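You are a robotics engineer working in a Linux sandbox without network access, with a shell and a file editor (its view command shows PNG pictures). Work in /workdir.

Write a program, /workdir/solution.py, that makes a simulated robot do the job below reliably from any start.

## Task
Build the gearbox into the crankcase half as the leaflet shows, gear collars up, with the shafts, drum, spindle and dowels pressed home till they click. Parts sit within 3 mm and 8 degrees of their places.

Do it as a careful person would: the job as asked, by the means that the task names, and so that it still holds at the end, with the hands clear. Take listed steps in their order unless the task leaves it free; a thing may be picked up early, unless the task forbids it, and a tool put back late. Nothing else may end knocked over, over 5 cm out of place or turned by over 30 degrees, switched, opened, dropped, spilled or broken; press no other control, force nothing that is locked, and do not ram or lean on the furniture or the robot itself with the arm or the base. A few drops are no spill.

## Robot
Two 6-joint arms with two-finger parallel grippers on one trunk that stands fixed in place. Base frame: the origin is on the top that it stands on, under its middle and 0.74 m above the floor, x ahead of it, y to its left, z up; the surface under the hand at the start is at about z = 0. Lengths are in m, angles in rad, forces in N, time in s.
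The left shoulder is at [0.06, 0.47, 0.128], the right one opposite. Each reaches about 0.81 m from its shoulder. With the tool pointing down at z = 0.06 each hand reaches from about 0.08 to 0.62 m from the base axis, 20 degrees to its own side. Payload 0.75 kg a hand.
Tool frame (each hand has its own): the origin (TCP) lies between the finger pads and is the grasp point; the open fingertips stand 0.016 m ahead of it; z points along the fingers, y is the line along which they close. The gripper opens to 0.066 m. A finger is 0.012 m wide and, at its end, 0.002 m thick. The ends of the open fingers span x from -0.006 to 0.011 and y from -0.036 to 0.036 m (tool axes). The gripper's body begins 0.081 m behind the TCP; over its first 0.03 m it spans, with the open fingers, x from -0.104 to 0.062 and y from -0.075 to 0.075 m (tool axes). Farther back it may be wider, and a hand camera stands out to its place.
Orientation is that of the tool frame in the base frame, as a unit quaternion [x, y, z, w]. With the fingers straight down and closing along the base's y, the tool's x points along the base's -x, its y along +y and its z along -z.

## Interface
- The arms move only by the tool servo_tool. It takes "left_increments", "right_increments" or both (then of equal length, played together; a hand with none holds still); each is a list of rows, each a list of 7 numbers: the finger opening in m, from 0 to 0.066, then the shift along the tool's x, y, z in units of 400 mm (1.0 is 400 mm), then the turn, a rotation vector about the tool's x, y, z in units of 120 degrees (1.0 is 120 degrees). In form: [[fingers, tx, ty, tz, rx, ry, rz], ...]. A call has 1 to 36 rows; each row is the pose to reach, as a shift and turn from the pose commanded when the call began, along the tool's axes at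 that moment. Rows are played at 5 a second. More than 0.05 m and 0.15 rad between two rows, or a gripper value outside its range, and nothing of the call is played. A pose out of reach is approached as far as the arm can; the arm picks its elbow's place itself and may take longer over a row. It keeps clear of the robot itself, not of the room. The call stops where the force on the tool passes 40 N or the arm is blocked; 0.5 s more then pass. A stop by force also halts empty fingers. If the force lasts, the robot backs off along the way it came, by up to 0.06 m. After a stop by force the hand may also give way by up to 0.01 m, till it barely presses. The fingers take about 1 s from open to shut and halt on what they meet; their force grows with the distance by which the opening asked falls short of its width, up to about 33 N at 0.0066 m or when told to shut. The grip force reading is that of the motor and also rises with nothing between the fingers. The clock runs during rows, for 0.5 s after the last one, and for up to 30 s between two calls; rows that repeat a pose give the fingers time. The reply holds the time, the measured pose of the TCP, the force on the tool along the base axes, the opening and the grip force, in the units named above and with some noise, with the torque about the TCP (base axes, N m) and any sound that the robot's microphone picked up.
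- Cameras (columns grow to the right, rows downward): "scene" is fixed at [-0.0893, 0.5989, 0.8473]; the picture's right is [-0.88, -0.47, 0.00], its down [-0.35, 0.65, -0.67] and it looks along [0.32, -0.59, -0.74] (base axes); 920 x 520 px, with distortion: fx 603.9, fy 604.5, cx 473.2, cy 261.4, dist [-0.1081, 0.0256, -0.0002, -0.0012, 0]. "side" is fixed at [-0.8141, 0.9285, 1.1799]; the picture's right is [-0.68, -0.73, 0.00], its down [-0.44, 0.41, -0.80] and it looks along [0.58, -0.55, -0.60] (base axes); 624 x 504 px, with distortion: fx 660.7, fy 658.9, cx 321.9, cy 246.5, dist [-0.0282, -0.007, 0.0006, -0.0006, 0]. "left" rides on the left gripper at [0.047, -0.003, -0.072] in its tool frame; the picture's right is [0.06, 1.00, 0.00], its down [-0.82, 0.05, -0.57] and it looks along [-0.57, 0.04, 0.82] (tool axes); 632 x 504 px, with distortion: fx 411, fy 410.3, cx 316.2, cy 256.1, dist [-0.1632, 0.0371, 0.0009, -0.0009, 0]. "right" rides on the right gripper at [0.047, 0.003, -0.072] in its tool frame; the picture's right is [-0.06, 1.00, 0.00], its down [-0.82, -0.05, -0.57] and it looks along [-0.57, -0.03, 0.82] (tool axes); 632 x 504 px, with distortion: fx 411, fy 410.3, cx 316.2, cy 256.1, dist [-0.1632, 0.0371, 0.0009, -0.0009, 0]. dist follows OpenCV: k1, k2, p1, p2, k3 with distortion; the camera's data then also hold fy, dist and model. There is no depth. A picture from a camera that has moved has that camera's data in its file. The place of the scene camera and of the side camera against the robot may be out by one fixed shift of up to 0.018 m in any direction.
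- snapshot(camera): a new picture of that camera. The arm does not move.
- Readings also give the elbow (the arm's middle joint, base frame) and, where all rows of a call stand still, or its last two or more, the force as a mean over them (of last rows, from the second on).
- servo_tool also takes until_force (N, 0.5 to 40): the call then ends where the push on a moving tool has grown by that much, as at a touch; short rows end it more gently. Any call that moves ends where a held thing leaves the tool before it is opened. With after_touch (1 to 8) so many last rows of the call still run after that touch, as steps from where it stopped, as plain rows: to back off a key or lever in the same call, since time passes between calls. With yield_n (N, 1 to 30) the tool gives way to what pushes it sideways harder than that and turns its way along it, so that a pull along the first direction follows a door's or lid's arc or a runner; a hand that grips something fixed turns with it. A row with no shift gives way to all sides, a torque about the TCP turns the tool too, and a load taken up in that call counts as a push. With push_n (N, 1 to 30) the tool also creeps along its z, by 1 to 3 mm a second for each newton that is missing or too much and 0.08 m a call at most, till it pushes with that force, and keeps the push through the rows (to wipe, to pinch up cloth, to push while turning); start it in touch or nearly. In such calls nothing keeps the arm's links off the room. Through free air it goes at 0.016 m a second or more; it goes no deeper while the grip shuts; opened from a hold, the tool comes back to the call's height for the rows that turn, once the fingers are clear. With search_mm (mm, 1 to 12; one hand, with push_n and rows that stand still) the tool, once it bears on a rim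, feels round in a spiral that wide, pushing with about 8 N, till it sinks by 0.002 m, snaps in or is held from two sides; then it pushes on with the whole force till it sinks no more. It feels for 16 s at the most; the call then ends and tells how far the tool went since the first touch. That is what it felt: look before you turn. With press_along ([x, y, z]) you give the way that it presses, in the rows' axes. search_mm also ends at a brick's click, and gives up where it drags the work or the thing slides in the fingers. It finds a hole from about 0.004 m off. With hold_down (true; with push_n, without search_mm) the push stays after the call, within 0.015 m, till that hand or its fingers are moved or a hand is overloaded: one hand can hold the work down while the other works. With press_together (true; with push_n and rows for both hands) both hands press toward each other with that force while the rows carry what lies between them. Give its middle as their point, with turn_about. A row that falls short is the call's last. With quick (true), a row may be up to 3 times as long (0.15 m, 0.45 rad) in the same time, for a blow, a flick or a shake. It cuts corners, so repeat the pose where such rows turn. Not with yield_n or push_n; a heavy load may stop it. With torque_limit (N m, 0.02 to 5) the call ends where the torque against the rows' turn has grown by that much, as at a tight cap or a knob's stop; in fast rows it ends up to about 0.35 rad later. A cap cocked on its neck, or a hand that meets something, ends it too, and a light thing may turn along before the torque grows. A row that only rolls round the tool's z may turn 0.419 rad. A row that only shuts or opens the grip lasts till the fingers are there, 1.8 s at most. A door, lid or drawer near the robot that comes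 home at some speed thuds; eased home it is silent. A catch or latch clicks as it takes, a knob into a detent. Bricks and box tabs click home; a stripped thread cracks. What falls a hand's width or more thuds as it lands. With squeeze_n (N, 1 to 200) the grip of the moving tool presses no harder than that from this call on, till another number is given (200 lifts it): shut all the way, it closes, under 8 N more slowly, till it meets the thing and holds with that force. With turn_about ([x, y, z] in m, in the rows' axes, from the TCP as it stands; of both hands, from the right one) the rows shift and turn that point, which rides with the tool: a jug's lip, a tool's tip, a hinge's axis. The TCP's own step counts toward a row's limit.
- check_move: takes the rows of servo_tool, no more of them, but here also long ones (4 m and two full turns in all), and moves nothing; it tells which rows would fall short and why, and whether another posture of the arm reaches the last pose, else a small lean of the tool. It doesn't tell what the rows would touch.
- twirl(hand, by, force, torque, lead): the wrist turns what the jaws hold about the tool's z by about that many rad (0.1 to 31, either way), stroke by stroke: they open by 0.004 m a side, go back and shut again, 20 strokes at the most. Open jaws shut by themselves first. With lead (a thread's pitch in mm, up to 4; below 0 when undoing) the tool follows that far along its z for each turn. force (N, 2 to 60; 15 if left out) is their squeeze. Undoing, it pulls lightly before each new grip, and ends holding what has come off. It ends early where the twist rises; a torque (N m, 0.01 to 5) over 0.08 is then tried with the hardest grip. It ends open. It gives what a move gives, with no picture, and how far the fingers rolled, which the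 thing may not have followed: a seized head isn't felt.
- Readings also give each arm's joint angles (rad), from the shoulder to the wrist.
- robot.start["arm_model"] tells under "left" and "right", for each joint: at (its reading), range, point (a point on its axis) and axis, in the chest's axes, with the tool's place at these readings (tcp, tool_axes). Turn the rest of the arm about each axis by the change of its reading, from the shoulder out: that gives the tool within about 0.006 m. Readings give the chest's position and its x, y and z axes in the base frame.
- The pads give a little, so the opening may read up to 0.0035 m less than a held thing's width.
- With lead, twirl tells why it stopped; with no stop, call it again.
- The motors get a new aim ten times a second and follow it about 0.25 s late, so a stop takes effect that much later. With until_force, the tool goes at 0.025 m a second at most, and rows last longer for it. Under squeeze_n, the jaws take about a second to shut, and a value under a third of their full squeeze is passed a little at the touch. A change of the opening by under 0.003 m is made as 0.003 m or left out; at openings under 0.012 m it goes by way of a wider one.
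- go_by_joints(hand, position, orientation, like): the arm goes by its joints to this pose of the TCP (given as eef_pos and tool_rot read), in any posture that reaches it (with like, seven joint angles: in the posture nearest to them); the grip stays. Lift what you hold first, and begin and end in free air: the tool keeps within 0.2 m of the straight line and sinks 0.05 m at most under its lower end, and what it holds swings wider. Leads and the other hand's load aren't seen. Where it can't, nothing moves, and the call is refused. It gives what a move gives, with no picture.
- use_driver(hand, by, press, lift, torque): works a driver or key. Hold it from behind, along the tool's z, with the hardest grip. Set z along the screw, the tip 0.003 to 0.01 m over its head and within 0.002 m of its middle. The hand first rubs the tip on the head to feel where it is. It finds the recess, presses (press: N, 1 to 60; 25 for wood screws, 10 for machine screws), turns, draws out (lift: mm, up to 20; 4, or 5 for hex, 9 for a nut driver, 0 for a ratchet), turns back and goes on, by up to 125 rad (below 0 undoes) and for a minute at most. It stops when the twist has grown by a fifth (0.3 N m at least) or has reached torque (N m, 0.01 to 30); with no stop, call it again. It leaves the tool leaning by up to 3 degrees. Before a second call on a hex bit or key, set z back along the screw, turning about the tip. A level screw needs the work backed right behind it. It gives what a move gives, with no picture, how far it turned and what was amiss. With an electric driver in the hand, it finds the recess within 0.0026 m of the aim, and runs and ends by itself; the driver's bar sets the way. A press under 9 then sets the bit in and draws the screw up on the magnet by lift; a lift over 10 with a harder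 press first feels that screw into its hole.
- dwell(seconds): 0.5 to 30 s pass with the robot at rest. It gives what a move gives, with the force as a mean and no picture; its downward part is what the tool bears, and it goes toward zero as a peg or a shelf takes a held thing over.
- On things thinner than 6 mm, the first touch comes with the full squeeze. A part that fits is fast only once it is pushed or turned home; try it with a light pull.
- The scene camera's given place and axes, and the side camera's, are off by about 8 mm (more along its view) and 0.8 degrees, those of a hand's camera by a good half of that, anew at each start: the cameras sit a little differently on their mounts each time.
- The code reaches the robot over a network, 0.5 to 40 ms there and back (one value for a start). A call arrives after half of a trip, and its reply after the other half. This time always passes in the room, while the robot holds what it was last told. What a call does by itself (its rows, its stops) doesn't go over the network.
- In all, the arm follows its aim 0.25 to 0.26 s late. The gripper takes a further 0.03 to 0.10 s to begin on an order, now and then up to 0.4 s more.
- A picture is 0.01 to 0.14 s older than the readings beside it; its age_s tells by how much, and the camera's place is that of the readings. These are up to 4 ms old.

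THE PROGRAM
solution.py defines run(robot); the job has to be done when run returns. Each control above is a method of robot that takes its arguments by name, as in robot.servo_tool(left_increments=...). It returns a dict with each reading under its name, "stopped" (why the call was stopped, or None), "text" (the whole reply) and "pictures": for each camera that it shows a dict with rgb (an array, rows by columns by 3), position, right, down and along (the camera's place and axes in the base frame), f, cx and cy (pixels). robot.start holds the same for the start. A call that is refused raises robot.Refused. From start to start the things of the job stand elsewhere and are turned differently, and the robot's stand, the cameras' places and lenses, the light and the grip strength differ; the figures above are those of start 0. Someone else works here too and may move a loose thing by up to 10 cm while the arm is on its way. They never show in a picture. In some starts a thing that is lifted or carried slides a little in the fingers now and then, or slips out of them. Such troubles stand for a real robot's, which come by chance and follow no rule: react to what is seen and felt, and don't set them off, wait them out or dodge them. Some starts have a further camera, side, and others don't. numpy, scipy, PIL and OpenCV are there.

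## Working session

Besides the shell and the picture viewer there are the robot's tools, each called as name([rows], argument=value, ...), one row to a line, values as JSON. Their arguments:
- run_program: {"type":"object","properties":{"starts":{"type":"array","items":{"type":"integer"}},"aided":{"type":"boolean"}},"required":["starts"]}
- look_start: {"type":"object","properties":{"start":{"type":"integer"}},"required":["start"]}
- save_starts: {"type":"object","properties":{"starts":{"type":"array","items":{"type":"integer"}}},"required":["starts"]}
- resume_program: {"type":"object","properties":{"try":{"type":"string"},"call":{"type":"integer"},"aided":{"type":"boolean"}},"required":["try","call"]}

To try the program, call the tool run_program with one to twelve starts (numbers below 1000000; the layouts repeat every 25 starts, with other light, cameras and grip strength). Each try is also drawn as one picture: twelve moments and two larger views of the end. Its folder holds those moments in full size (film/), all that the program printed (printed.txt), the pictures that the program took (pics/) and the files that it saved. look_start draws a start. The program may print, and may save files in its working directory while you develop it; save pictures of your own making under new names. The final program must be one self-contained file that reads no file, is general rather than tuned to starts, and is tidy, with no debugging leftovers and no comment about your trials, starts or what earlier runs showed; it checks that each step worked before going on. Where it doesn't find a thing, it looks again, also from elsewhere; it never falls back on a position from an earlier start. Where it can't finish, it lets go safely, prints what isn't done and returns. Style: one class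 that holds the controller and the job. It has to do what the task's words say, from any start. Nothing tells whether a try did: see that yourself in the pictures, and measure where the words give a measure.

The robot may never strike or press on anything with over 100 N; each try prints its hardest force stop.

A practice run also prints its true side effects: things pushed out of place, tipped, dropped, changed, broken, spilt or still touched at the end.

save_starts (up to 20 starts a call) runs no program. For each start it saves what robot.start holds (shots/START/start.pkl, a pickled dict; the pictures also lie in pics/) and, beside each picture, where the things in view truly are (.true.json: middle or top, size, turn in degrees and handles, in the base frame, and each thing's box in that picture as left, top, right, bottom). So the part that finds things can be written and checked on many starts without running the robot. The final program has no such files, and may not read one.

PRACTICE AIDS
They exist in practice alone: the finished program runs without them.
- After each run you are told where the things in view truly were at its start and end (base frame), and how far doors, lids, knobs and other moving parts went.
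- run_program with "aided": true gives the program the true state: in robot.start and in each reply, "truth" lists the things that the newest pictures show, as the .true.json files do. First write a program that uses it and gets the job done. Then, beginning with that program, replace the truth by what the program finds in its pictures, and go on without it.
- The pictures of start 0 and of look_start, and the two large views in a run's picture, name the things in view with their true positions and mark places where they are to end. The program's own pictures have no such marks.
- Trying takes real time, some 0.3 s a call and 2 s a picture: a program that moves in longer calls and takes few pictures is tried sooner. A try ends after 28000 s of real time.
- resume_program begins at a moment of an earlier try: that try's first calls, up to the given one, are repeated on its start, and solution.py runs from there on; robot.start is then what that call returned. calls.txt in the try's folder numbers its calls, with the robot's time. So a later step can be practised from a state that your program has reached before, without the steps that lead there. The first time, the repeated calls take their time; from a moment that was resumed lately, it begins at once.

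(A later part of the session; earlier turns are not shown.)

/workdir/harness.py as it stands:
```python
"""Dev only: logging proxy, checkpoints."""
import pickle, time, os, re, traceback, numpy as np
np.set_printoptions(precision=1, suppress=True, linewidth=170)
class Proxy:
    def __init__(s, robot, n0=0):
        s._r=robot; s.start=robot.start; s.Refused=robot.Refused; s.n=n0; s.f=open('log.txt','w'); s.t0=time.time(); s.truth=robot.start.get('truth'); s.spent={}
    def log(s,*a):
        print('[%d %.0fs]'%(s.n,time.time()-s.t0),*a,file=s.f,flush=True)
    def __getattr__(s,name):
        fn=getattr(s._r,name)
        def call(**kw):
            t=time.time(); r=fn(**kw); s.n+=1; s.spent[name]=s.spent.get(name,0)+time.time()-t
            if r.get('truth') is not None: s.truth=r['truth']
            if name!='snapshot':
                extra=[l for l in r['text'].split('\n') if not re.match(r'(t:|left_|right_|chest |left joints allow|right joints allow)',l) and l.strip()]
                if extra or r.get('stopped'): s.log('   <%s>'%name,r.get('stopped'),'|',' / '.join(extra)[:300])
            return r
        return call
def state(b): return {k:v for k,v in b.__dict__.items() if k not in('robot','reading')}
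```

```bash
cd /workdir; wc -l gearbox.py exp.py harness.py; sed -n 1,420p gearbox.py
```

```text
 1487 gearbox.py
   77 exp.py
   19 harness.py
 1583 total
"""Builds the gearbox into the crankcase half, in the leaflet's order.

Lengths are in millimetres, angles in radians, and poses are 4 x 4 matrices in the base frame.
"""
from itertools import product
from types import SimpleNamespace as Record

import cv2
import numpy as np
from scipy.ndimage import map_coordinates
from scipy.optimize import least_squares, linear_sum_assignment

DEG = np.pi / 180
X, Y, Z = np.eye(3)


# ---------------------------------------------------------------- poses

def shift(x=0.0, y=0.0, z=0.0):
    pose = np.eye(4)
    pose[:3, 3] = x, y, z
    return pose


def turn(rotation_vector):
    pose = np.eye(4)
    pose[:3, :3] = cv2.Rodrigues(np.asarray(rotation_vector, float))[0]
    return pose


def motion(twist):
    """The pose for a shift and a rotation vector."""
    pose = turn(twist[3:])
    pose[:3, 3] = twist[:3]
    return pose


def twist_of(pose):
    rotation = pose[:3, :3]
    axis = np.array([rotation[2, 1] - rotation[1, 2], rotation[0, 2] - rotation[2, 0],
                     rotation[1, 0] - rotation[0, 1]]) / 2
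    sine, cosine = np.linalg.norm(axis), (np.trace(rotation) - 1) / 2
    if cosine < -0.99:
        return np.r_[pose[:3, 3], cv2.Rodrigues(rotation)[0].ravel()]
    return np.r_[pose[:3, 3], axis * (np.arctan2(sine, cosine) / max(sine, 1e-12))]


def inverse(pose):
    result = np.eye(4)
    result[:3, :3] = pose[:3, :3].T
    result[:3, 3] = -pose[:3, 3] @ pose[:3, :3]
    return result


def carry(pose, points):
    return np.asarray(points, float) @ pose[:3, :3].T + pose[:3, 3]


def unit(vectors):
    return vectors / np.maximum(np.linalg.norm(vectors, axis=-1, keepdims=True), 1e-12)


def pointing_down(heading=0.0, lean=0.0):
    """The tool's attitude; with a lean above zero the fingertips lead along the heading."""
    return turn(Z * heading) @ turn(Y * (np.pi - lean))


# ---------------------------------------------------------------- the arms

SIDE = {"left": -1, "right": 1}
OTHER = {"left": "right", "right": "left"}
SHOULDER = {"left": np.array([60.0, 470.0, 127.9]), "right": np.array([60.0, -470.0, 127.9])}
UPPER_ARM, FOREARM, WRIST_TO_TCP = np.array([59.5, 0.0, 300.0]), 300.0, 199.7
JOINT_RANGE = np.array([[-3.05, -1.81, 0.30, -3.05, 0.20, -3.05], [1.34, 1.22, 3.10, 3.05, 2.19, 3.05]])
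JOINT_PLAY = np.array([4.5, 2.0, 3.0, 2.0, 1.5, 3.0]) * 1e-3
JOINT_PLAY_BY_LOAD = np.array([0.0, 1.05, 0.0, 0.0, 0.0, 0.0]) * 1e-3
JOINT_SAG = np.array([0.0, 2.4, 2.6, 6.0, 2.0, 0.0]) * 1e-3
JOINT_STIFFNESS = np.array([70.0, 200.0, 220.0, 45.0, 75.0, 24.0])
CAMERA_MOUNT = {"left": motion(np.r_[47.0, -3.4, -71.3, np.array([-28.04, -26.46, 83.54]) * DEG]),
                "right": motion(np.r_[46.9, 2.5, -71.7, np.array([-26.82, -28.52, 90.14]) * DEG])}


def arm_chain(hand, joints):
    """The tool's pose, and a point on each joint's axis with that axis."""
    axes = np.array([Z * SIDE[hand], Y, Y, Z * SIDE[hand], Y, Z * SIDE[hand]])
    links = (SHOULDER[hand], np.zeros(3), UPPER_ARM, Z * FOREARM, np.zeros(3), np.zeros(3))
    pose, points, directions = np.eye(4), [], []
    for link, axis, angle in zip(links, axes, joints):
        pose = pose @ motion(np.r_[link, axis * angle])
        points.append(pose[:3, 3])
        directions.append(pose[:3, :3] @ axis)
    return pose @ shift(z=WRIST_TO_TCP), np.array(points), np.array(directions)


def arm_joints(hand, pose):
    """The elbow-up joint angles for a tool pose; a pose out of reach gives a stretched elbow."""
    wrist = pose[:3, 3] - WRIST_TO_TCP * pose[:3, 2] - SHOULDER[hand]
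    upper, crook = np.linalg.norm(UPPER_ARM), np.arctan2(UPPER_ARM[0], UPPER_ARM[2])
    bearing = np.arctan2(wrist[1], wrist[0])
    bend = np.arccos(np.clip((wrist @ wrist - upper ** 2 - FOREARM ** 2) / (2 * upper * FOREARM), -1, 1))
    pitch = (np.arctan2(np.hypot(wrist[0], wrist[1]), wrist[2])
             - np.arctan2(FOREARM * np.sin(bend), upper + FOREARM * np.cos(bend)))
    rest = (turn(Z * bearing) @ turn(Y * (pitch + bend))).T @ pose
    side = SIDE[hand]
    return np.array([bearing * side, pitch - crook, bend + crook, np.arctan2(rest[1, 2], rest[0, 2]) * side,
                     np.arccos(np.clip(rest[2, 2], -1, 1)), np.arctan2(rest[2, 1], -rest[2, 0]) * side])


def within_reach(hand, pose):
    """The pose, drawn toward the shoulder at its own height if it lies too far out."""
    wrist = pose[:3, 3] - WRIST_TO_TCP * pose[:3, 2] - SHOULDER[hand]
    spread = np.hypot(wrist[0], wrist[1])
    excess = max(0.0, 1 - np.sqrt(max(598 ** 2 - wrist[2] ** 2, 1.0)) / spread)
    return shift(*(-excess * wrist[:2])) @ pose


def joint_margin(joints):
    """How far the joints are from their limits, and the upper arm from leaning out over the stand's side."""
    return min((joints - JOINT_RANGE[0]).min(), (JOINT_RANGE[1] - joints).min(),
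               0.19 + np.sin(joints[1]) * np.sin(joints[0]))


def sag_and_play(hand, joints):
    """How far the arm's weight turns each joint, and how far a motor must lead its joint to overcome friction."""
    tool, points, axes = arm_chain(hand, joints)
    torque = np.zeros(6)
    for mass, centre, carried_by in ((0.8, 0.3 * points[1] + 0.7 * points[2], 2),
                                     (0.9, 0.5 * (points[2] + points[3]), 3),
                                     (0.9, carry(tool, [-10, 0, -125]), 6)):
        lever = centre - points[:carried_by]
        torque[:carried_by] += 9.81e-3 * mass * (lever[:, 0] * axes[:carried_by, 1] - lever[:, 1] * axes[:carried_by, 0])
    return JOINT_SAG * torque, JOINT_PLAY + JOINT_PLAY_BY_LOAD * abs(torque)


# ---------------------------------------------------------------- shapes

def disc(radius, bottom, top, x=0.0, y=0.0):
    """A solid is an upright prism: centre, yaw, half length, half width, corner radius, bottom, top."""
    return x, y, 0.0, 0.0, 0.0, radius, bottom, top


def block(start, end, width, bottom, top):
    (x, y), (dx, dy) = np.add(start, end) / 2, np.subtract(end, start)
    return x, y, np.arctan2(dy, dx), np.hypot(dx, dy) / 2, width / 2, 0.0, bottom, top


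def wall(corners, width, bottom, top):
    return [block(start, end, width, bottom, top) for start, end in zip(corners, corners[1:])]


def distances(solids, points):
    """The signed distance from each point to the nearest of the solids."""
    x, y, yaw, length, width, radius, bottom, top = np.asarray(solids, np.float32).T
    points = np.asarray(points, np.float32)
    dx, dy = points[..., :1] - x, points[..., 1:2] - y
    along = abs(dx * np.cos(yaw) + dy * np.sin(yaw)) - length
    across = abs(dy * np.cos(yaw) - dx * np.sin(yaw)) - width
    flat = np.hypot(np.maximum(along, 0), np.maximum(across, 0)) + np.minimum(np.maximum(along, across), 0) - radius
    tall = np.maximum(points[..., 2:] - top, bottom - points[..., 2:])
    return (np.hypot(np.maximum(flat, 0), np.maximum(tall, 0)) + np.minimum(np.maximum(flat, tall), 0)).min(-1)


def outline(solid, spacing):
    """Points round a solid's footprint, and their outward normals."""
    x, y, yaw, length, width, radius = solid[:6]
    if radius:
        angles = np.linspace(0, 2 * np.pi, int(2 * np.pi * radius / spacing) + 4, endpoint=False)
        normals = np.c_[np.cos(angles), np.sin(angles), 0 * angles]
        return [x, y, 0] + radius * normals, normals
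    corners = np.array([[1, 1, 0], [-1, 1, 0], [-1, -1, 0], [1, -1, 0]]) * [length, width, 0]
    sides = [np.linspace(a, b, int(np.linalg.norm(b - a) / spacing) + 1, endpoint=False)
             for a, b in zip(corners, np.roll(corners, -1, 0))]
    normals = np.concatenate([np.tile(normal, (len(side), 1)) for side, normal in zip(sides, (Y, -X, -Y, X))])
    return carry(shift(x, y) @ turn(Z * yaw), np.concatenate(sides)), carry(turn(Z * yaw), normals)


def skin(solids, spacing):
    """Points on the sides of the solids."""
    return np.concatenate([outline(solid, spacing)[0] + Z * height for solid in solids
                           for height in np.linspace(solid[6], solid[7], int((solid[7] - solid[6]) / spacing) + 2)])


def finger_slice(z):
    """The finger's extent along the tool's x and, from its pad outward, along y."""
    sections = np.array([[-72, -30, 24, 8, 30], [-50, -33, 29, 7, 27], [-20, -20, 18, 3.5, 18],
                         [0, -11, 13, 1, 10], [16, -4.5, 9.5, 0, 2.5]])
    return [np.interp(z, sections[:, 0], column) for column in sections[:, 1:].T]


def finger_skin():
    slices = []
    for z in (16, 13, 10, 6, 2, -2, -7, -12, -18, -25, -32, -40, -48, -56, -64, -72):
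        back, front, inner, outer = finger_slice(z)
        middle = (inner + outer) / 2
        slices.append(outline(block((back, middle), (front, middle), outer - inner, z, z), 4.5 - z / 16)[0] + Z * z)
    return np.concatenate(slices)


FINGER = finger_skin()
FINGER_FACE = np.array([[x, 0, z] for z in np.arange(-24, 16.1, 1.0) for x in np.linspace(*finger_slice(z)[:2], 12)])
HAND_BODY = np.concatenate([
    skin([block((-38, 0), (30, 0), 158, -108, -71), block((20, 0), (64, 0), 26, -125, -68),
          block((-122, 0), (-45, 0), 58, -150, -87), block((-18, 0), (10, 0), 130, -72, -71),
          block((-100, 0), (-65, 0), 20, -88, -87)], 13),
    skin([block((-52, 0), (32, 0), 76, -235, -110)], 24)])


def hand_skin(opening):
    finger = FINGER + Y * opening / 2
    return np.concatenate([finger, finger * [1, -1, 1], HAND_BODY])


def pinch_pose(x, y, low, high, attitude):
    """The tool pose whose pads reach down to `low` and, up to `high`, are centred on the place."""
    face = carry(attitude, FINGER_FACE)
    lowest = face[:, 2].min()
    centre = face[face[:, 2] <= lowest + high - low].mean(0)
    return shift(x - centre[0], y - centre[1], low - lowest) @ attitude


# ---------------------------------------------------------------- the parts

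UNSEEN, BENCH, RED, STEEL, BROWN, YELLOW = range(6)


def model(kind, colour, solids, profiles=(), body=None):
    """A part as it stands when built in, with its origin on its axis at its foot.

    `solids` are what it bumps with. In a picture it shows its `profiles` and the upright edges of its `body`.
    """
    points = skin(solids, 6)
    corners = [np.concatenate([outline(solid, 3)[0] + Z * height for height in solid[6:]]) for solid in solids]
    return Record(kind=kind, colour=colour, solids=np.array(solids), skin=points, corners=corners,
                  body=np.array(body or solids), profiles=profiles, middle=((points.min(0) + points.max(0)) / 2).round(),
                  height=max(solid[7] for solid in solids), radius=max(solid[5] for solid in solids))


def rings(*circles, centre=(0, 0)):
    """Profiles for radii and heights. A profile is a closed line of corners, anticlockwise, with its bottom and top."""
    angles = np.linspace(0, 2 * np.pi, 41)
    return [(centre + radius * np.c_[np.cos(angles), np.sin(angles)], height, height) for radius, height in circles]


def rectangle(length, width, bottom, top):
    return np.array([(1, 1), (-1, 1), (-1, -1), (1, -1), (1, 1)]) * [length / 2, width / 2], bottom, top


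def gear(diameter, height):
    radius, collar = diameter / 2, disc(12, 10, height)
    grooves = [(radius - inset, 10) for inset in (3.0, 4.2) if radius > 17]
    return model("gear", STEEL, [disc(radius, 0, 10), collar],
                 rings((7.6, height), (12, height), (12, 10), (radius + 1.8, 10), *grooves), [collar])


def shaft(colour, solids, circles):
    return model("shaft", colour, [disc(5, 0, 11.5), *solids], rings((4.6, 0), *circles))


PRONG = [(47, 14.7), (39, 14.7), (30.5, 11), (25.5, 3)]
FORK_SIDE = np.array([(28.7, 3), (31.5, 9), (38, 12.7), (47.8, 12.8), (47.8, 16.8), (40.5, 17.2), (36, 16.3),
                      (29, 12.2), (24.5, 6), (6, 6)])
FORK_PROFILE = np.r_[FORK_SIDE[::-1] * [1, -1], FORK_SIDE], 0, 4
PINION_TEETH = [(radius, (18 * tooth + flank) * DEG) for tooth in range(21)
                for radius, flank in ((13.3, -5.8), (16.4, -2.5), (16.4, 2.5), (13.3, 5.8))][:81]
PINION_PROFILE = np.array([(radius * np.cos(angle), radius * np.sin(angle)) for radius, angle in PINION_TEETH]), 10, 10
SHAFT_TIP = [disc(6.7, 78, 85), disc(5.6, 86.5, 89)]
MODELS = {
    "mainshaft": shaft(STEEL, [disc(10.1, 11.5, 27.5), disc(7.3, 27.5, 78), *SHAFT_TIP],
                       [(10.1, 21.5), (10.1, 27.5), (6.7, 78), (5, 89)]),
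    "countershaft": shaft(STEEL, [disc(7.3, 11.5, 78), *SHAFT_TIP], [(7.2, 11.5), (6.7, 78), (5, 89)]),
    "kick spindle": shaft(BROWN, [disc(12.2, 11.5, 15), disc(7.5, 15, 102.5), disc(5.5, 102.5, 104.5)],
                          [(12.2, 11.5), (12, 15), (7.5, 15), (7.5, 102.5), (5.5, 104.5)]),
    "largest countershaft gear": gear(58, 16),
    "large countershaft gear": gear(52, 16),
    "small countershaft gear": gear(46, 16),
    "smallest countershaft gear": gear(37, 13),
    "small mainshaft gear": gear(26, 16),
    "medium mainshaft gear": gear(32, 16),
    "large mainshaft gear": gear(42, 13),
    "kick pinion": model("gear", BROWN, [disc(14.5, 0, 10)], [*rings((7.6, 10)), PINION_PROFILE], [disc(12.6, 0, 10)]),
    "shift fork": model("fork", YELLOW, [disc(8, 0, 16), block((5, 0), (27, 0), 11.5, 0, 4), *wall(PRONG, 4.3, 0, 4),
                                           *wall(np.multiply(PRONG, [1, -1]), 4.3, 0, 4)],
                        [*rings((5.3, 16), (8, 16), (8, 0)), FORK_PROFILE], [disc(8, 0, 16)]),
    "thrust washer": model("washer", STEEL, [disc(13, 0, 2)], rings((7.7, 2), (13, 2), (13, 0))),
    "shift drum": model("drum", STEEL, [disc(5, 0, 12), disc(15, 12, 68), disc(6, 68, 80)],
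                        rings((4.7, 0), (5, 12), (15, 12), (15, 68), (6, 68), (5.7, 80))),
    "oil strainer": model("strainer", STEEL, [block((-18, 0), (18, 0), 5, 0, 34)], [rectangle(36, 5, 0, 34)]),
    "case dowel": model("dowel", STEEL, [disc(5, 0, 24)], rings((3.5, 0), (4.7, 0), (3.5, 24), (4.7, 24)))}

MAIN, COUNTER, RAIL, SPINDLE, DRUM = (0, 0), (0, -40), (35.7, -20), (-23.7, -77.8), (63, -20)
DOWELS = (-50, 72), (52, -94)


def stage(name, place, seat, entry, drops=(0,), yaw=0.0):
    """A part's place in the case, the heights of its foot when seated and when entering, and where it may be let go."""
    return Record(name=name, place=place, seat=seat, entry=entry, drops=drops, yaw=yaw * DEG)


STAGES = (
    stage("mainshaft", MAIN, 28.5, 40, (0, 3)), stage("countershaft", COUNTER, 28.5, 40, (0, 3)),
    stage("largest countershaft gear", COUNTER, 40, 117.5, (0, 8, 16)),
    stage("small mainshaft gear", MAIN, 56, 117.5, (0, 8)), stage("large countershaft gear", COUNTER, 56, 117.5, (0, 8)),
    stage("shift fork", RAIL, 66, 106.5, yaw=-150.7),
    stage("medium mainshaft gear", MAIN, 72, 117.5, (0, 8)), stage("small countershaft gear", COUNTER, 72, 117.5, (0, 8)),
    stage("shift fork", RAIL, 82, 106.5, yaw=150.7),
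    stage("large mainshaft gear", MAIN, 88, 117.5, (0, 6)), stage("smallest countershaft gear", COUNTER, 88, 117.5, (0, 6)),
    stage("thrust washer", MAIN, 101, 117.5, (1, 4)), stage("thrust washer", COUNTER, 101, 117.5, (1, 4)),
    stage("kick spindle", SPINDLE, 28.5, 40, (0, 3)), stage("shift drum", DRUM, 28.5, 40, (0, 3)),
    stage("kick pinion", SPINDLE, 45, 133, (0, 8, 16, 26)), stage("oil strainer", (-43, 22), 27, 44, (0, 5), 90),
    stage("case dowel", DOWELS[0], 45, 55, (0, 2, 4)), stage("case dowel", DOWELS[1], 45, 55, (0, 2, 4)))
PRESSED = ("shaft", "drum", "dowel")

RIM = [(-59, -75), (-60, 0), (-56, 50), (-47, 85), (-30, 106), (0, 114), (30, 108), (48, 90), (55, 60), (63, 30),
       (82, 5), (87, -20), (81, -55), (62, -86), (35, -100), (-10, -111), (-40, -104), (-54, -92), (-59, -75)]
CASE = [block((-80, -2.5), (110, -2.5), 265, 0, 8), block((-55, -5), (50, -5), 190, 0, 22), *wall(RIM, 9, 0, 54),
        disc(19.5, 0, 40, *MAIN), disc(19.5, 0, 40, *COUNTER), disc(33.5, 0, 39, 6, 72), disc(12, 0, 40, *SPINDLE),
        disc(12, 0, 40, *DRUM), *(disc(10, 0, 55, *place) for place in DOWELS), disc(7, 0, 66, *RAIL), disc(5, 0, 106.5, *RAIL),
        block((-43.2, 0), (-43.2, 8), 13, 0, 44), block((-43.2, 36), (-43.2, 44), 13, 0, 44),
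        *(disc(7, 0, 54, *lug) for lug in ((-62, 33), (-62, -77), (-12, -113), (75, -58), (87, 2), (55, 72), (42, 101), (-14, 114))),
        *(disc(8, 0, 15, x, y) for x in (-68, 98) for y in (-123, 118))]
ROBOT = [disc(54, 0, 65), disc(42, 0, 130), disc(28, 0, 260, -20),
         *(disc(radius, 0, top, *SHOULDER[hand][:2]) for hand in SIDE for radius, top in ((108, 16), (72, 90), (64, 200)))]
RACKS = (
    Record(length=213, width=46, ribs=[],
           slots=(("mainshaft", shift(-80.5, 0, 6)), ("countershaft", shift(-30.5, 0, 6)), ("kick spindle", shift(79.5, 0, 6)))),
    Record(length=136, width=90, ribs=[block((-29, 11), (-29, 43), 7, 0, 24), block((27, 11), (27, 43), 7, 0, 24),
                                       block((14, -21), (60, -21), 18, 0, 24)],
           slots=(("thrust washer", shift(-29, 27, 24)), ("thrust washer", shift(27, 27, 24)), ("oil strainer", shift(37, -21, 16)))))
RACK_TOP = 16.0


# ---------------------------------------------------------------- pictures

def project(view, points):
    local = carry(inverse(view.camera), points)
    depth = np.maximum(local[..., 2], 1.0)
    x, y = np.clip(local[..., 0] / depth, -1.4, 1.4), np.clip(local[..., 1] / depth, -1.4, 1.4)
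    k1, k2, p1, p2 = view.distortion[:4]
    r2 = x * x + y * y
    gain = 1 + k1 * r2 + k2 * r2 * r2
    bent = np.stack([x * gain + 2 * p1 * x * y + p2 * (r2 + 2 * x * x),
                     y * gain + p1 * (r2 + 2 * y * y) + 2 * p2 * x * y], -1)
    return bent * view.focal + view.centre


def sight_lines(view, pixels):
    matrix = np.array([[view.focal[0], 0, view.centre[0]], [0, view.focal[1], view.centre[1]], [0, 0, 1]])
    flat = cv2.undistortPointsIter(np.asarray(pixels, float).reshape(-1, 1, 2), matrix, view.distortion,
                                   None, None, (cv2.TERM_CRITERIA_COUNT, 12, 0)).reshape(-1, 2)
    return np.c_[flat, np.ones(len(flat))] @ view.camera[:3, :3].T


def onto_level(view, pixels, height):
    lines, eye = sight_lines(view, pixels), view.camera[:3, 3]
    return eye + lines * ((height - eye[2]) / np.minimum(lines[:, 2], -1e-3))[:, None]


def sample(image, pixels):
    return map_coordinates(image, [pixels[..., 1], pixels[..., 0]], order=1, mode="nearest")


def colour_channels(rgb):
    red, green, blue = cv2.split(cv2.GaussianBlur(rgb.astype(np.float32), (0, 0), 0.7))
    return {"light": np.log((red + green + blue) / 3 + 8), "red": 2 * (red - green) / (red + green + 16),
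            "blue": 2 * (blue - red) / (blue + red + 16)}


def finger_mask(view):
    mask = np.zeros(view.rgb.shape[:2], np.uint8)
    camera = Record(**{**vars(view), "camera": inverse(view.tool) @ view.camera})
    for side in (1, -1):
        finger = (FINGER[FINGER[:, 2] > -58] + Y * (view.width / 2 - 0.3)) * [1, side, 1]
        cv2.fillConvexPoly(mask, cv2.convexHull(project(camera, finger).astype(np.int32)), 1)
    return cv2.dilate(mask, np.ones((5, 5), np.uint8)) > 0


def edge_field(view):
    """Edge strength and direction at each pixel, as a complex number of twice the normal's angle."""
    if not hasattr(view, "edges"):
        field = 0
        for name, gain in (("light", 1.0), ("red", 1.3), ("blue", 1.6)):
            smooth = cv2.GaussianBlur(view.channels[name], (0, 0), 0.5 if name == "light" else 0.9)
            field = field + (gain / 8 * (cv2.Sobel(smooth, -1, 1, 0) + 1j * cv2.Sobel(smooth, -1, 0, 1))) ** 2
        view.hidden = finger_mask(view)
        view.edges = np.where(view.hidden, 0, field).astype(np.complex64)
    return view.edges


def visible_edges(view, shape, pose, spacing):
    """Points on the part's edges that the camera can see, in the part's frame, with their picture normals."""
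    eye, points, tangents = carry(inverse(pose), view.camera[:3, 3]), [], []
    for solid in shape.body:
        x, y, _, _, _, radius, bottom, top = solid
        if radius:
            tangent = np.arccos(min(1.0, radius / np.hypot(eye[0] - x, eye[1] - y)))
            angles = np.arctan2(eye[1] - y, eye[0] - x) + np.array([-tangent, tangent])
            posts = np.c_[x + radius * np.cos(angles), y + radius * np.sin(angles), [0, 0]]
        else:
            posts = outline(solid, np.inf)[0]
        heights = np.arange(bottom + spacing, top - spacing / 2, spacing)[:, None] if top - bottom > 2.5 else np.zeros((0, 1))
        points += [post + heights * Z for post in posts]
        tangents += [np.tile(Z, (len(posts) * len(heights), 1))]
    for corners, bottom, top in shape.profiles:
        lengths = np.r_[0, np.cumsum(np.linalg.norm(np.diff(corners, axis=0), axis=1))]
        marks = np.linspace(0.2, lengths[-1] - 0.2, int(lengths[-1] / spacing) + 8)
        rim, before, after = (np.c_[np.interp(at, lengths, corners[:, 0]), np.interp(at, lengths, corners[:, 1]), 0 * at]
                              for at in (marks, marks - 0.2, marks + 0.2))
        directions = unit(after - before)
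        facing = (((eye - rim) * np.cross(directions, Z)).sum(1) > 0) & (bottom < top)
        points += [rim + Z * top, rim[facing] + Z * bottom]
        tangents += [directions, directions[facing]]
    points, tangents = np.concatenate(points), np.concatenate(tangents)
    rays = points[:, None] + unit(eye - points)[:, None] * np.geomspace(1.2, 90, 16)[:, None]
    clear = (distances(shape.body, rays) > -0.12).all(1)
    points, tangents = points[clear], tangents[clear]
    pixels = project(view, carry(pose, points))
    along = unit(project(view, carry(pose, points + 0.1 * tangents)) - pixels)
    edge_field(view)
    shown = (pixels > 4).all(1) & (pixels < np.array(view.rgb.shape[1::-1]) - 5).all(1)
    shown[shown] = ~view.hidden[tuple(pixels[shown].round().astype(int).T[::-1])]
```

```bash
cd /workdir; sed -n 420,800p gearbox.py
```

```text
    shown[shown] = ~view.hidden[tuple(pixels[shown].round().astype(int).T[::-1])]
    return points[shown], np.c_[along[:, 1], -along[:, 0]][shown]


def edge_match(view, pixels, normals):
    """How well the picture has an edge with these normals at these pixels, from -1 to 1, and its strength."""
    field = sample(edge_field(view), pixels)
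    strength = (field * (normals[..., 0] - 1j * normals[..., 1]) ** 2).real
    return strength / (abs(field) + 0.025 ** 2), np.sqrt(np.maximum(strength, 0))


def fit_part(views, shape, pose, freedom):
    """Fits a part's edges to pictures, from a pose that may be off by a few of `freedom`'s twists.

    The twists are in the part's frame. Gives the pose and the share of its edges that were found.
    """
    spacing = max(0.7, min(np.linalg.norm(view.camera[:3, 3] - pose[:3, 3]) for view in views) / 130)

    def linearised(weights):
        moved = pose @ motion(weights @ freedom)
        for view in views:
            points, normals = visible_edges(view, shape, moved, spacing)
            pixels = project(view, carry(moved, points))
            slopes = np.stack([project(view, carry(pose @ motion(weights @ freedom + 0.05 * twist), points)) - pixels
                               for twist in freedom], -1) / 0.05
            yield view, pixels, normals, slopes

    def refine(weights, reaches):
        for reach in reaches:
            rows, misses, trust = [], [], []
            for view, pixels, normals, slopes in linearised(weights):
                steps = np.arange(-reach - 0.5, reach + 0.6, 0.5)
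                match, strength = edge_match(view, pixels[:, None] + steps[:, None] * normals[:, None], normals[:, None])
                middle = strength[:, 1:-1]
                peaks = (middle >= strength[:, :-2]) & (middle > strength[:, 2:]) & (match[:, 1:-1] > 0.3)
                merit = peaks * np.sqrt(middle) * match[:, 1:-1] / (1 + (steps[1:-1] / reach) ** 2)
                best, each = merit.argmax(1) + 1, np.arange(len(pixels))
                before, peak, after = (strength[each, best + k] for k in (-1, 0, 1))
                misses.append(steps[best] + 0.25 * (before - after) / np.minimum(before - 2 * peak + after, -1e-9))
                trust.append(np.where(merit.max(1) > 0, match[each, best], 0))
                rows.append(np.einsum("nak,na->nk", slopes, normals))
            rows, misses, trust = map(np.concatenate, (rows, misses, trust))
            misses, step = np.where(trust > 0, misses, 0), np.zeros(len(freedom))
            for _ in range(4):
                weight = 0.3 * trust / (1 + ((misses - rows @ step) / (0.4 + reach / 5)) ** 2)
                step = np.linalg.solve(rows.T * weight @ rows + np.eye(len(freedom)), rows.T * weight @ misses - weights)
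            weights = weights + step
        found = (trust * np.exp(-(misses - rows @ step) ** 2 / 2)).sum() / max(len(trust), 40)
        return found - 0.002 * weights @ weights, weights, found

    trials = np.random.default_rng(0).normal(size=(2500, len(freedom)))
    scores = -0.004 * (trials ** 2).sum(1)
    for view, pixels, normals, slopes in linearised(np.zeros(len(freedom))):
        some = slice(None, None, len(pixels) // 120 + 1)
        field = edge_field(view) / (abs(edge_field(view)) + 0.025 ** 2)
        field = cv2.GaussianBlur(field.real, (0, 0), 1.5) + 1j * cv2.GaussianBlur(field.imag, (0, 0), 1.5)
        spots = (pixels[some] + np.einsum("nak,tk->tna", slopes[some], trials)).round().astype(int)
        values = field[spots[..., 1].clip(0, field.shape[0] - 1), spots[..., 0].clip(0, field.shape[1] - 1)]
        scores += (values @ (normals[some, 0] - 1j * normals[some, 1]) ** 2).real / max(values.shape[1], 30) / len(views)
    starts = [np.zeros(len(freedom)), *trials[np.argsort(-scores)[:3]]]
    _, weights, _ = max((refine(start, (4, 3, 2)) for start in starts), key=lambda result: result[0])
    _, weights, found = refine(weights, (2, 2))
    return pose @ motion(weights @ freedom), found


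def freedoms(pose, frame, shifts, turns):
    """Twists of a part at `pose`, along and about the axes of another frame, of the sizes given."""
    local = inverse(pose) @ frame
    axes, origin = local[:3, :3].T, local[:3, 3]
    twists = [np.r_[axis * size, 0, 0, 0] for axis, size in zip(axes, shifts)]
    twists += [np.r_[np.cross(origin, axis), axis] * size * DEG for axis, size in zip(axes, turns)]
    return np.array([twist for twist in twists if twist.any()])


# ---------------------------------------------------------------- finding things

CELL = 2.0
GRID = np.stack(np.meshgrid(np.arange(-80, 820, CELL), np.arange(-620, 620, CELL), [0.0], indexing="ij"), -1)[:, :, 0]
WORK_AREA = (abs(GRID[..., 0] - 370) < 370) & (abs(GRID[..., 1]) < 540)
SURVEY = ((520, 0), (330, 160), (130, 110), (150, 320), (350, 350), (480, 190), (600, 340),
          (130, -90), (320, -190), (160, -290), (350, -390), (480, -210), (600, -350))


def tints(view):
    """The colour of each pixel, judged against the grey of the fingers."""
    if not hasattr(view, "tints"):
        edge_field(view)
        blue, red = (view.channels[name] - np.median(view.channels[name][view.hidden]) for name in ("blue", "red"))
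        glare = view.channels["light"] > np.log(222)
        bench = ((blue > 0.16) & ~view.hidden & ~glare).astype(np.float32)
        level = (cv2.blur(blue * bench, (121, 121)) + 0.02 * 0.28) / (cv2.blur(bench, (121, 121)) + 0.02)
        view.tints = np.select([view.hidden, glare, blue > level - 0.13, red > 0.66, blue > -0.3, red > -0.34 * blue],
                               [UNSEEN, STEEL, BENCH, RED, STEEL, BROWN], YELLOW).astype(np.uint8)
    return view.tints


def tints_at(view, points):
    pixels = project(view, points).astype(np.float32)
    return cv2.remap(tints(view), pixels[..., 0], pixels[..., 1], cv2.INTER_NEAREST)


def chart(views, heights):
    """For each cell of the grid at these heights, the share of each colour in what the views show of it."""
    points, votes = GRID + Z * np.asarray(heights)[..., None], np.zeros((6, *GRID.shape[:2]), np.float32)
    for view in views:
        lines = view.camera[:3, 3] - points
        steepness = lines[..., 2] / np.linalg.norm(lines, axis=-1)
        votes += (tints_at(view, points) == np.arange(6)[:, None, None]) * (steepness > 0.45) * steepness ** 4
    return votes / np.maximum(votes[BENCH:].sum(0), 1e-9)


def patches(mask, width):
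    """The cells of each connected patch that is at least so wide, as points."""
    size = int(width / CELL)
    kernel = cv2.getStructuringElement(cv2.MORPH_ELLIPSE, (size, size))
    count, labels = cv2.connectedComponents(cv2.morphologyEx(mask.astype(np.uint8), cv2.MORPH_OPEN, kernel))
    return [GRID[labels == label] for label in range(1, count)]


def widened(mask, margin):
    size = 2 * int(margin / CELL) + 1
    return cv2.dilate(np.uint8(mask), cv2.getStructuringElement(cv2.MORPH_ELLIPSE, (size, size))) > 0


def cells_near(point, radius):
    return np.hypot(GRID[..., 0] - point[0], GRID[..., 1] - point[1]) < radius


def footprint(things):
    """The cells that these things cover low down."""
    mask = np.zeros(GRID.shape[:2], np.uint8)
    for thing in things:
        for solid in thing.solids:
            rim = outline(solid, 8)[0]
            points = carry(thing.pose, np.r_[rim + Z * solid[6], rim + Z * min(solid[7], solid[6] + 110)])
            cv2.fillConvexPoly(mask, cv2.convexHull(((points - GRID[0, 0])[:, 1::-1] / CELL).round().astype(np.int32)), 1)
    return mask > 0


def bounding_box(points):
    """The middle of the smallest rectangle round the points, the angle of its long side, and its sides."""
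    centre, sides, angle = cv2.minAreaRect(points[:, :2].astype(np.float32))
    return np.r_[centre, 0], (angle + 90 * (sides[0] < sides[1])) * DEG, max(sides) + CELL, min(sides) + CELL


def best_views(views, centre, radius, count=2):
    """The views that show a place most fully, most closely and against the barest ground."""
    around = (np.asarray(centre) + outline(disc(radius, 0, 0), radius / 6)[0])[None]

    def merit(view):
        colours, line = tints_at(view, around), view.camera[:3, 3] - centre
        clear = np.mean((colours == BENCH) | (colours == RED))
        return np.mean(colours != UNSEEN) ** 5 * (0.2 + clear) * line[2] ** 3 / (line @ line) ** 2

    ranked = sorted(((merit(view), index) for index, view in enumerate(views)), reverse=True)[:count]
    return [views[index] for value, index in ranked if value > 0.5 * ranked[0][0]]


def match_silhouette(view, shape, pose, reach):
    """Slides a part over the bench to where its silhouette fits a picture best; gives the fit, to 1, and the pose."""
    scale = view.focal[0] / np.linalg.norm(view.camera[:3, 3] - pose[:3, 3])
    band, reach = int(3 * scale) + 1, int(reach * scale) + 1
    hulls = [project(view, carry(pose, points)) for points in shape.corners]
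    corner = np.floor(np.concatenate(hulls).min(0)).astype(int) - band
    size = np.minimum(np.ceil(np.concatenate(hulls).max(0)).astype(int) + band - corner, 700)
    inside = np.zeros(size[::-1], np.uint8)
    for hull in hulls:
        cv2.fillConvexPoly(inside, cv2.convexHull((hull - corner).round().astype(np.int32)), 1)
    kernel = cv2.getStructuringElement(cv2.MORPH_ELLIPSE, (2 * band + 1, 2 * band + 1))
    core, outside = cv2.erode(inside, kernel), cv2.dilate(inside, kernel) - inside
    lining = inside - core + 0.25 * core
    colours = cv2.warpAffine(tints(view), np.c_[np.eye(2), reach - corner], tuple(size + 2 * reach), flags=cv2.INTER_NEAREST)
    own = cv2.morphologyEx(np.uint8(colours == shape.colour), cv2.MORPH_CLOSE, kernel) > 0
    bare = ((colours == BENCH) | (colours == RED)) & ~own
    scores = (cv2.matchTemplate((own + 0.4 * (colours > RED) * ~own).astype(np.float32), np.float32(lining / lining.sum()), cv2.TM_CCORR)
              + cv2.matchTemplate((bare + 0.5 * ~bare * ~own).astype(np.float32), np.float32(outside / outside.sum()), cv2.TM_CCORR) - 1)
    _, score, _, spot = cv2.minMaxLoc(scores)
    centre = carry(pose, shape.middle)
    moved = onto_level(view, project(view, centre) + spot - reach, centre[2])[0]
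    return score, shift(*(moved - centre)) @ pose


def teeth_fit(views, shape, pose):
    """How toothed a gear's face looks at this model's radius, against the radius where it looks most so."""
    radii, angles, ripple = np.arange(10, 33, 0.25), np.linspace(0, 2 * np.pi, 360), 0
    points = carry(pose, radii[:, None, None] * np.c_[np.cos(angles), np.sin(angles), 0 * angles] + Z * 10)
    for view in views:
        light = sample(view.channels["light"], project(view, points))
        ripple = ripple + np.median(abs(light[:, 3:] - light[:, :-3]), axis=1)
    ripple = np.convolve(ripple, np.ones(9), "same")
    return np.interp(shape.radius + 0.2, radii, ripple) / ripple.max()


def drum_by_grooves(views, pose):
    """The drum's pose, turned end for end if its grooves say so: the foot's half has two wide plain bands."""
    heights, evidence = np.arange(15, 65.1, 0.5), 0.0
    plain = 1.0 * ((heights < 19.5) | (abs(heights - 35.5) < 3))
    for view in views:
        eye = carry(inverse(pose), view.camera[:3, 3])
        angles = np.arctan2(eye[1], eye[0]) + np.linspace(-0.9, 0.9, 25)
        points = 15 * np.c_[np.cos(angles), np.sin(angles), 0 * angles][:, None] + heights[:, None] * Z
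        evidence += sample(view.channels["light"], project(view, carry(pose, points))).mean(0) @ (plain - plain[::-1])
    return pose if evidence > 0 else pose @ shift(z=80) @ turn(X * np.pi)


def levelled(shape, pose):
    """A part set flat on the bench with its middle over the origin, turned as little as may be from its pose."""
    axis, upright = pose[:3, 2], abs(pose[2, 2]) > 0.7
    normal = np.cross(axis, Z * np.sign(axis[2]) if upright else unit(axis * [1, 1, 0]))
    rest = turn(unit(normal) * np.arcsin(np.linalg.norm(normal))) @ shift(*-pose[:3, 3]) @ pose
    centre = carry(rest, shape.middle)
    return shift(-centre[0], -centre[1], -carry(rest, np.concatenate(shape.corners))[:, 2].min()) @ rest


def resting_poses(shape):
    """The ways in which a part can lie on the bench with its middle over the origin."""
    spins = [turn(Z * angle) for angle in np.arange(0, 180 if shape.kind in ("dowel", "drum") else 360, 15) * DEG]
    if shape.kind in ("gear", "washer", "fork"):
        return [spin @ shift(-shape.middle[0]) for spin in spins[:None if shape.kind == "fork" else 1]]
    side = shift(z=shape.radius or 2.5) @ turn(Y * 90 * DEG) @ turn(Z * 90 * DEG) @ shift(z=-shape.height / 2)
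    return [spin @ side for spin in spins]


# ---------------------------------------------------------------- the case

CASE_CIRCLES = (
    (0, 0, 40, 12.85, "red", -1), (0, 0, 40, 9.2, "red", 1), (0, -40, 40, 12.85, "red", -1), (0, -40, 40, 9.2, "red", 1),
    (6, 72, 38.3, 21.4, "red", -1), (6, 72, 38.3, 15.5, "red", 1), (0, 0, 40, 19.2, "light", -1),
    (0, -40, 40, 19.2, "light", -1), (6, 72, 38.3, 33.3, "light", -1), (-23.7, -77.9, 40, 12.1, "light", -1),
    (63, -20, 40, 12.1, "light", -1), (-50, 72, 55, 9.8, "light", -1), (52, -94, 55, 9.8, "light", -1))
CASE_RINGS = [*(ring for x, y, z, radius, _, _ in CASE_CIRCLES for ring in rings((radius, z), centre=(x, y))),
              *(ring for place in (MAIN, COUNTER, SPINDLE, DRUM) for ring in rings((5.8, 39.7), centre=place)),
              *(ring for place in DOWELS for ring in rings((4.8, 54.6), centre=place)), *rings((5, 106.4), centre=RAIL)]
PLATE = np.array([[-80.0, -135.0], [110.0, -135.0], [110.0, 130.0], [-80.0, 130.0]])
PLATE_TOP = 8.0


def case_edges(eye):
    """Edge samples of the case for an eye in its frame: points, outward normals, channels, signs."""
    angles = np.linspace(0, 2 * np.pi, 48, endpoint=False)
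    spokes = np.c_[np.cos(angles), np.sin(angles), 0 * angles]
    groups = [(np.array([x, y, z]) + radius * spokes, spokes, channel, sign)
              for x, y, z, radius, channel, sign in CASE_CIRCLES]
    for start, end in zip(PLATE, np.roll(PLATE, -1, 0)):
        outward = unit(np.array([end[1] - start[1], start[0] - end[0], 0]))
        height = 0.0 if (eye[:2] - start) @ outward[:2] > 0 else PLATE_TOP
        groups.append((np.linspace([*start, height], [*end, height], 32)[1:-1], np.tile(outward, (30, 1)), "red", -1))
    return (np.concatenate([group[0] for group in groups]), np.concatenate([group[1] for group in groups]),
            np.concatenate([[group[2]] * len(group[0]) for group in groups]),
            np.concatenate([[group[3]] * len(group[0]) for group in groups]))


def find_seals(view):
    """A rough pose of the case from the red seals of its two small bearings, or None."""
    contours, nesting = cv2.findContours((view.channels["red"] > 0.45).astype(np.uint8),
                                         cv2.RETR_CCOMP, cv2.CHAIN_APPROX_NONE)
    seals = []
    for hole, links in zip(contours, nesting[0] if contours else ()):
        if links[3] < 0 or len(hole) < 24 or not 0.25 < cv2.contourArea(hole) / cv2.contourArea(contours[links[3]]) < 0.75:
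            continue
        rim = onto_level(view, contours[links[3]][:, 0], 40)[:, :2]
        centre = np.linalg.lstsq(np.c_[2 * rim, np.ones(len(rim))], (rim ** 2).sum(1), rcond=None)[0][:2]
        radii = np.linalg.norm(rim - centre, axis=1)
        if 9 < radii.mean() < 17 and radii.std() < 0.1 * radii.mean() and centre[0] < 520:
            seals.append(centre)
    if len(seals) != 2:
        return None
    counter, main = sorted(seals, key=lambda centre: centre[1])
    step = main - counter
    if not 30 < np.linalg.norm(step) < 50:
        return None
    eye = view.camera[:3, 3]
    origin = eye + (np.r_[main, 40] - eye) * 40 / np.linalg.norm(step)
    return shift(*origin) @ turn(Z * np.arctan2(-step[0], step[1])) @ shift(z=-40)


def fit_case(view, pose):
    """Fits the case's edges from a rough pose; gives the pose and its covariance, or None."""
    for reach, count in ((4, 192), (8, 288), (8, None), (6, None), (4, None), (3, None), (2, None), (2, None)):
        points, normals, channels, signs = (item[:count] for item in case_edges(carry(inverse(pose), view.camera[:3, 3])))
        pixels = project(view, carry(pose, points))
        along = unit(project(view, carry(pose, points + 0.1 * np.cross(Z, normals))) - pixels)
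        across = np.c_[along[:, 1], -along[:, 0]]
        across *= np.sign(((project(view, carry(pose, points + 0.1 * normals)) - pixels) * across).sum(1))[:, None]
        steps = np.arange(-reach - 1, reach + 1.1, 0.5)
        lines = pixels[:, None] + steps[:, None] * across[:, None]
        profile = np.where((channels == "red")[:, None], sample(view.channels["red"], lines) / 2,
                           sample(view.channels["light"], lines))
        slope = (profile[:, 2:] - profile[:, :-2]) * signs[:, None]
        best = np.clip(slope.argmax(1), 1, slope.shape[1] - 2)
        before, peak, after = (slope[np.arange(len(best)), best + k] for k in (-1, 0, 1))
        offset = steps[1:-1][best] + 0.25 * (before - after) / np.minimum(before - 2 * peak + after, -1e-9)
        good = ((peak > 0.04) & (peak >= before) & (peak >= after) & (pixels > 3).all(1)
                & (pixels < np.array(view.rgb.shape[1::-1]) - 4).all(1))
        found = (pixels + offset[:, None] * across)[good]

        def misfit(twist):
            moved = project(view, carry(pose @ motion(twist * [1, 1, 1, .01, .01, .01]), points[good]))
            return np.r_[((moved - found) * across[good]).sum(1), 0.05 * twist]

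        fit = least_squares(misfit, np.zeros(6), loss="cauchy", f_scale=max(0.3, reach / 6), max_nfev=12)
        pose = pose @ motion(fit.x * [1, 1, 1, .01, .01, .01])
    close = abs(fit.fun) < 0.5
    if close.sum() < 300 or np.median(abs(fit.fun)) > 0.42:
        return None
    jacobian = fit.jac[close] / [1, 1, 1, .01, .01, .01]
    return pose, np.linalg.inv(jacobian.T @ jacobian)


class GearboxBuilder:
    """The controller of both arms, and the job."""

    def __init__(self, robot):
        self.robot = robot
        self.reading = dict(robot.start)
        self.offsets = {hand: np.zeros(6) for hand in SIDE}
        self.mount = {hand: CAMERA_MOUNT[hand].copy() for hand in SIDE}
        self.lead = {hand: np.zeros(6) for hand in SIDE}
        self.opening = {hand: min(66.0, self.width(hand)) for hand in SIDE}
        self.case = None
        self.sightings = []
        self.fixtures = [Record(pose=np.eye(4), solids=ROBOT)]
        self.parts = [Record(name=stage.name, model=MODELS[stage.name], solids=MODELS[stage.name].solids, pose=None, built=False)
                      for stage in STAGES]
        self.racks, self.finds, self.held = {}, [], None
        self.filled = self.unchecked = np.zeros(GRID.shape[:2], bool)
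        self.clutter, self.last_seen = [], np.array([300.0, 0.0, 0.0])

    # ------------------------------------------------------------ readings

    def width(self, hand):
        return 1000 * self.reading[hand + "_width"]

    def joints(self, hand):
        """The motors' angles, sharpened by the finer reading of the tool's position."""
        joints = np.delete(np.array(self.reading[hand + "_joint angles"], float), 2)
        tool, points, axes = arm_chain(hand, joints)
        jacobian = np.cross(axes, tool[:3, 3] - points).T
        miss = 1000 * np.array(self.reading[hand + "_eef_pos"]) - tool[:3, 3]
        return joints + jacobian.T @ np.linalg.solve(jacobian @ jacobian.T + 1e3 * np.eye(3), miss)

    def true_tool(self, hand, joints, offsets=None):
        offsets = self.offsets[hand] if offsets is None else offsets
        return arm_chain(hand, joints + offsets)[0]

    def tool(self, hand):
        return self.true_tool(hand, self.joints(hand))

    def joints_for(self, hand, pose):
        return arm_joints(hand, pose) - self.offsets[hand]

    def view_of(self, hand, picture):
        read = np.eye(4)
        u, _, vt = np.linalg.svd(np.c_[picture["right"], picture["down"], picture["along"]])
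        read[:3, :3], read[:3, 3] = u @ vt, 1000 * np.asarray(picture["position"])
        joints = arm_joints(hand, read @ inverse(CAMERA_MOUNT[hand]))
        tool = self.true_tool(hand, joints)
        return Record(hand=hand, joints=joints, tool=tool, camera=tool @ self.mount[hand], rgb=picture["rgb"],
                      width=self.width(hand), channels=colour_channels(picture["rgb"]),
                      focal=np.array([picture["f"], picture["fy"]]), distortion=np.asarray(picture["dist"], float),
                      centre=np.array([picture["cx"], picture["cy"]]) - 0.5)

    def look(self, hand):
        return self.view_of(hand, self.robot.snapshot(camera=hand)["pictures"][hand])

    # ------------------------------------------------------------ moving

    def command(self, hand):
        """The joint angles that the motors aim at."""
        joints = self.joints(hand)
        return joints - sag_and_play(hand, joints)[0] + self.lead[hand]

    def send(self, hand, poses, way, hold=1, touching=False, **options):
        """Sends poses for the motors to aim at; `way` is the direction in which each joint is to end its move."""
        start, before = self.joints(hand), arm_chain(hand, self.command(hand))[0]
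        origin, rows = inverse(before), []
        for pose in poses:
            step = twist_of(inverse(before) @ pose)
            count = int(max(np.linalg.norm(step[:3]) / 46, np.linalg.norm(step[3:]) / 0.14)) + 1
            for share in np.arange(1, count + 1) / count:
                twist = twist_of(origin @ before @ motion(share * step))
```

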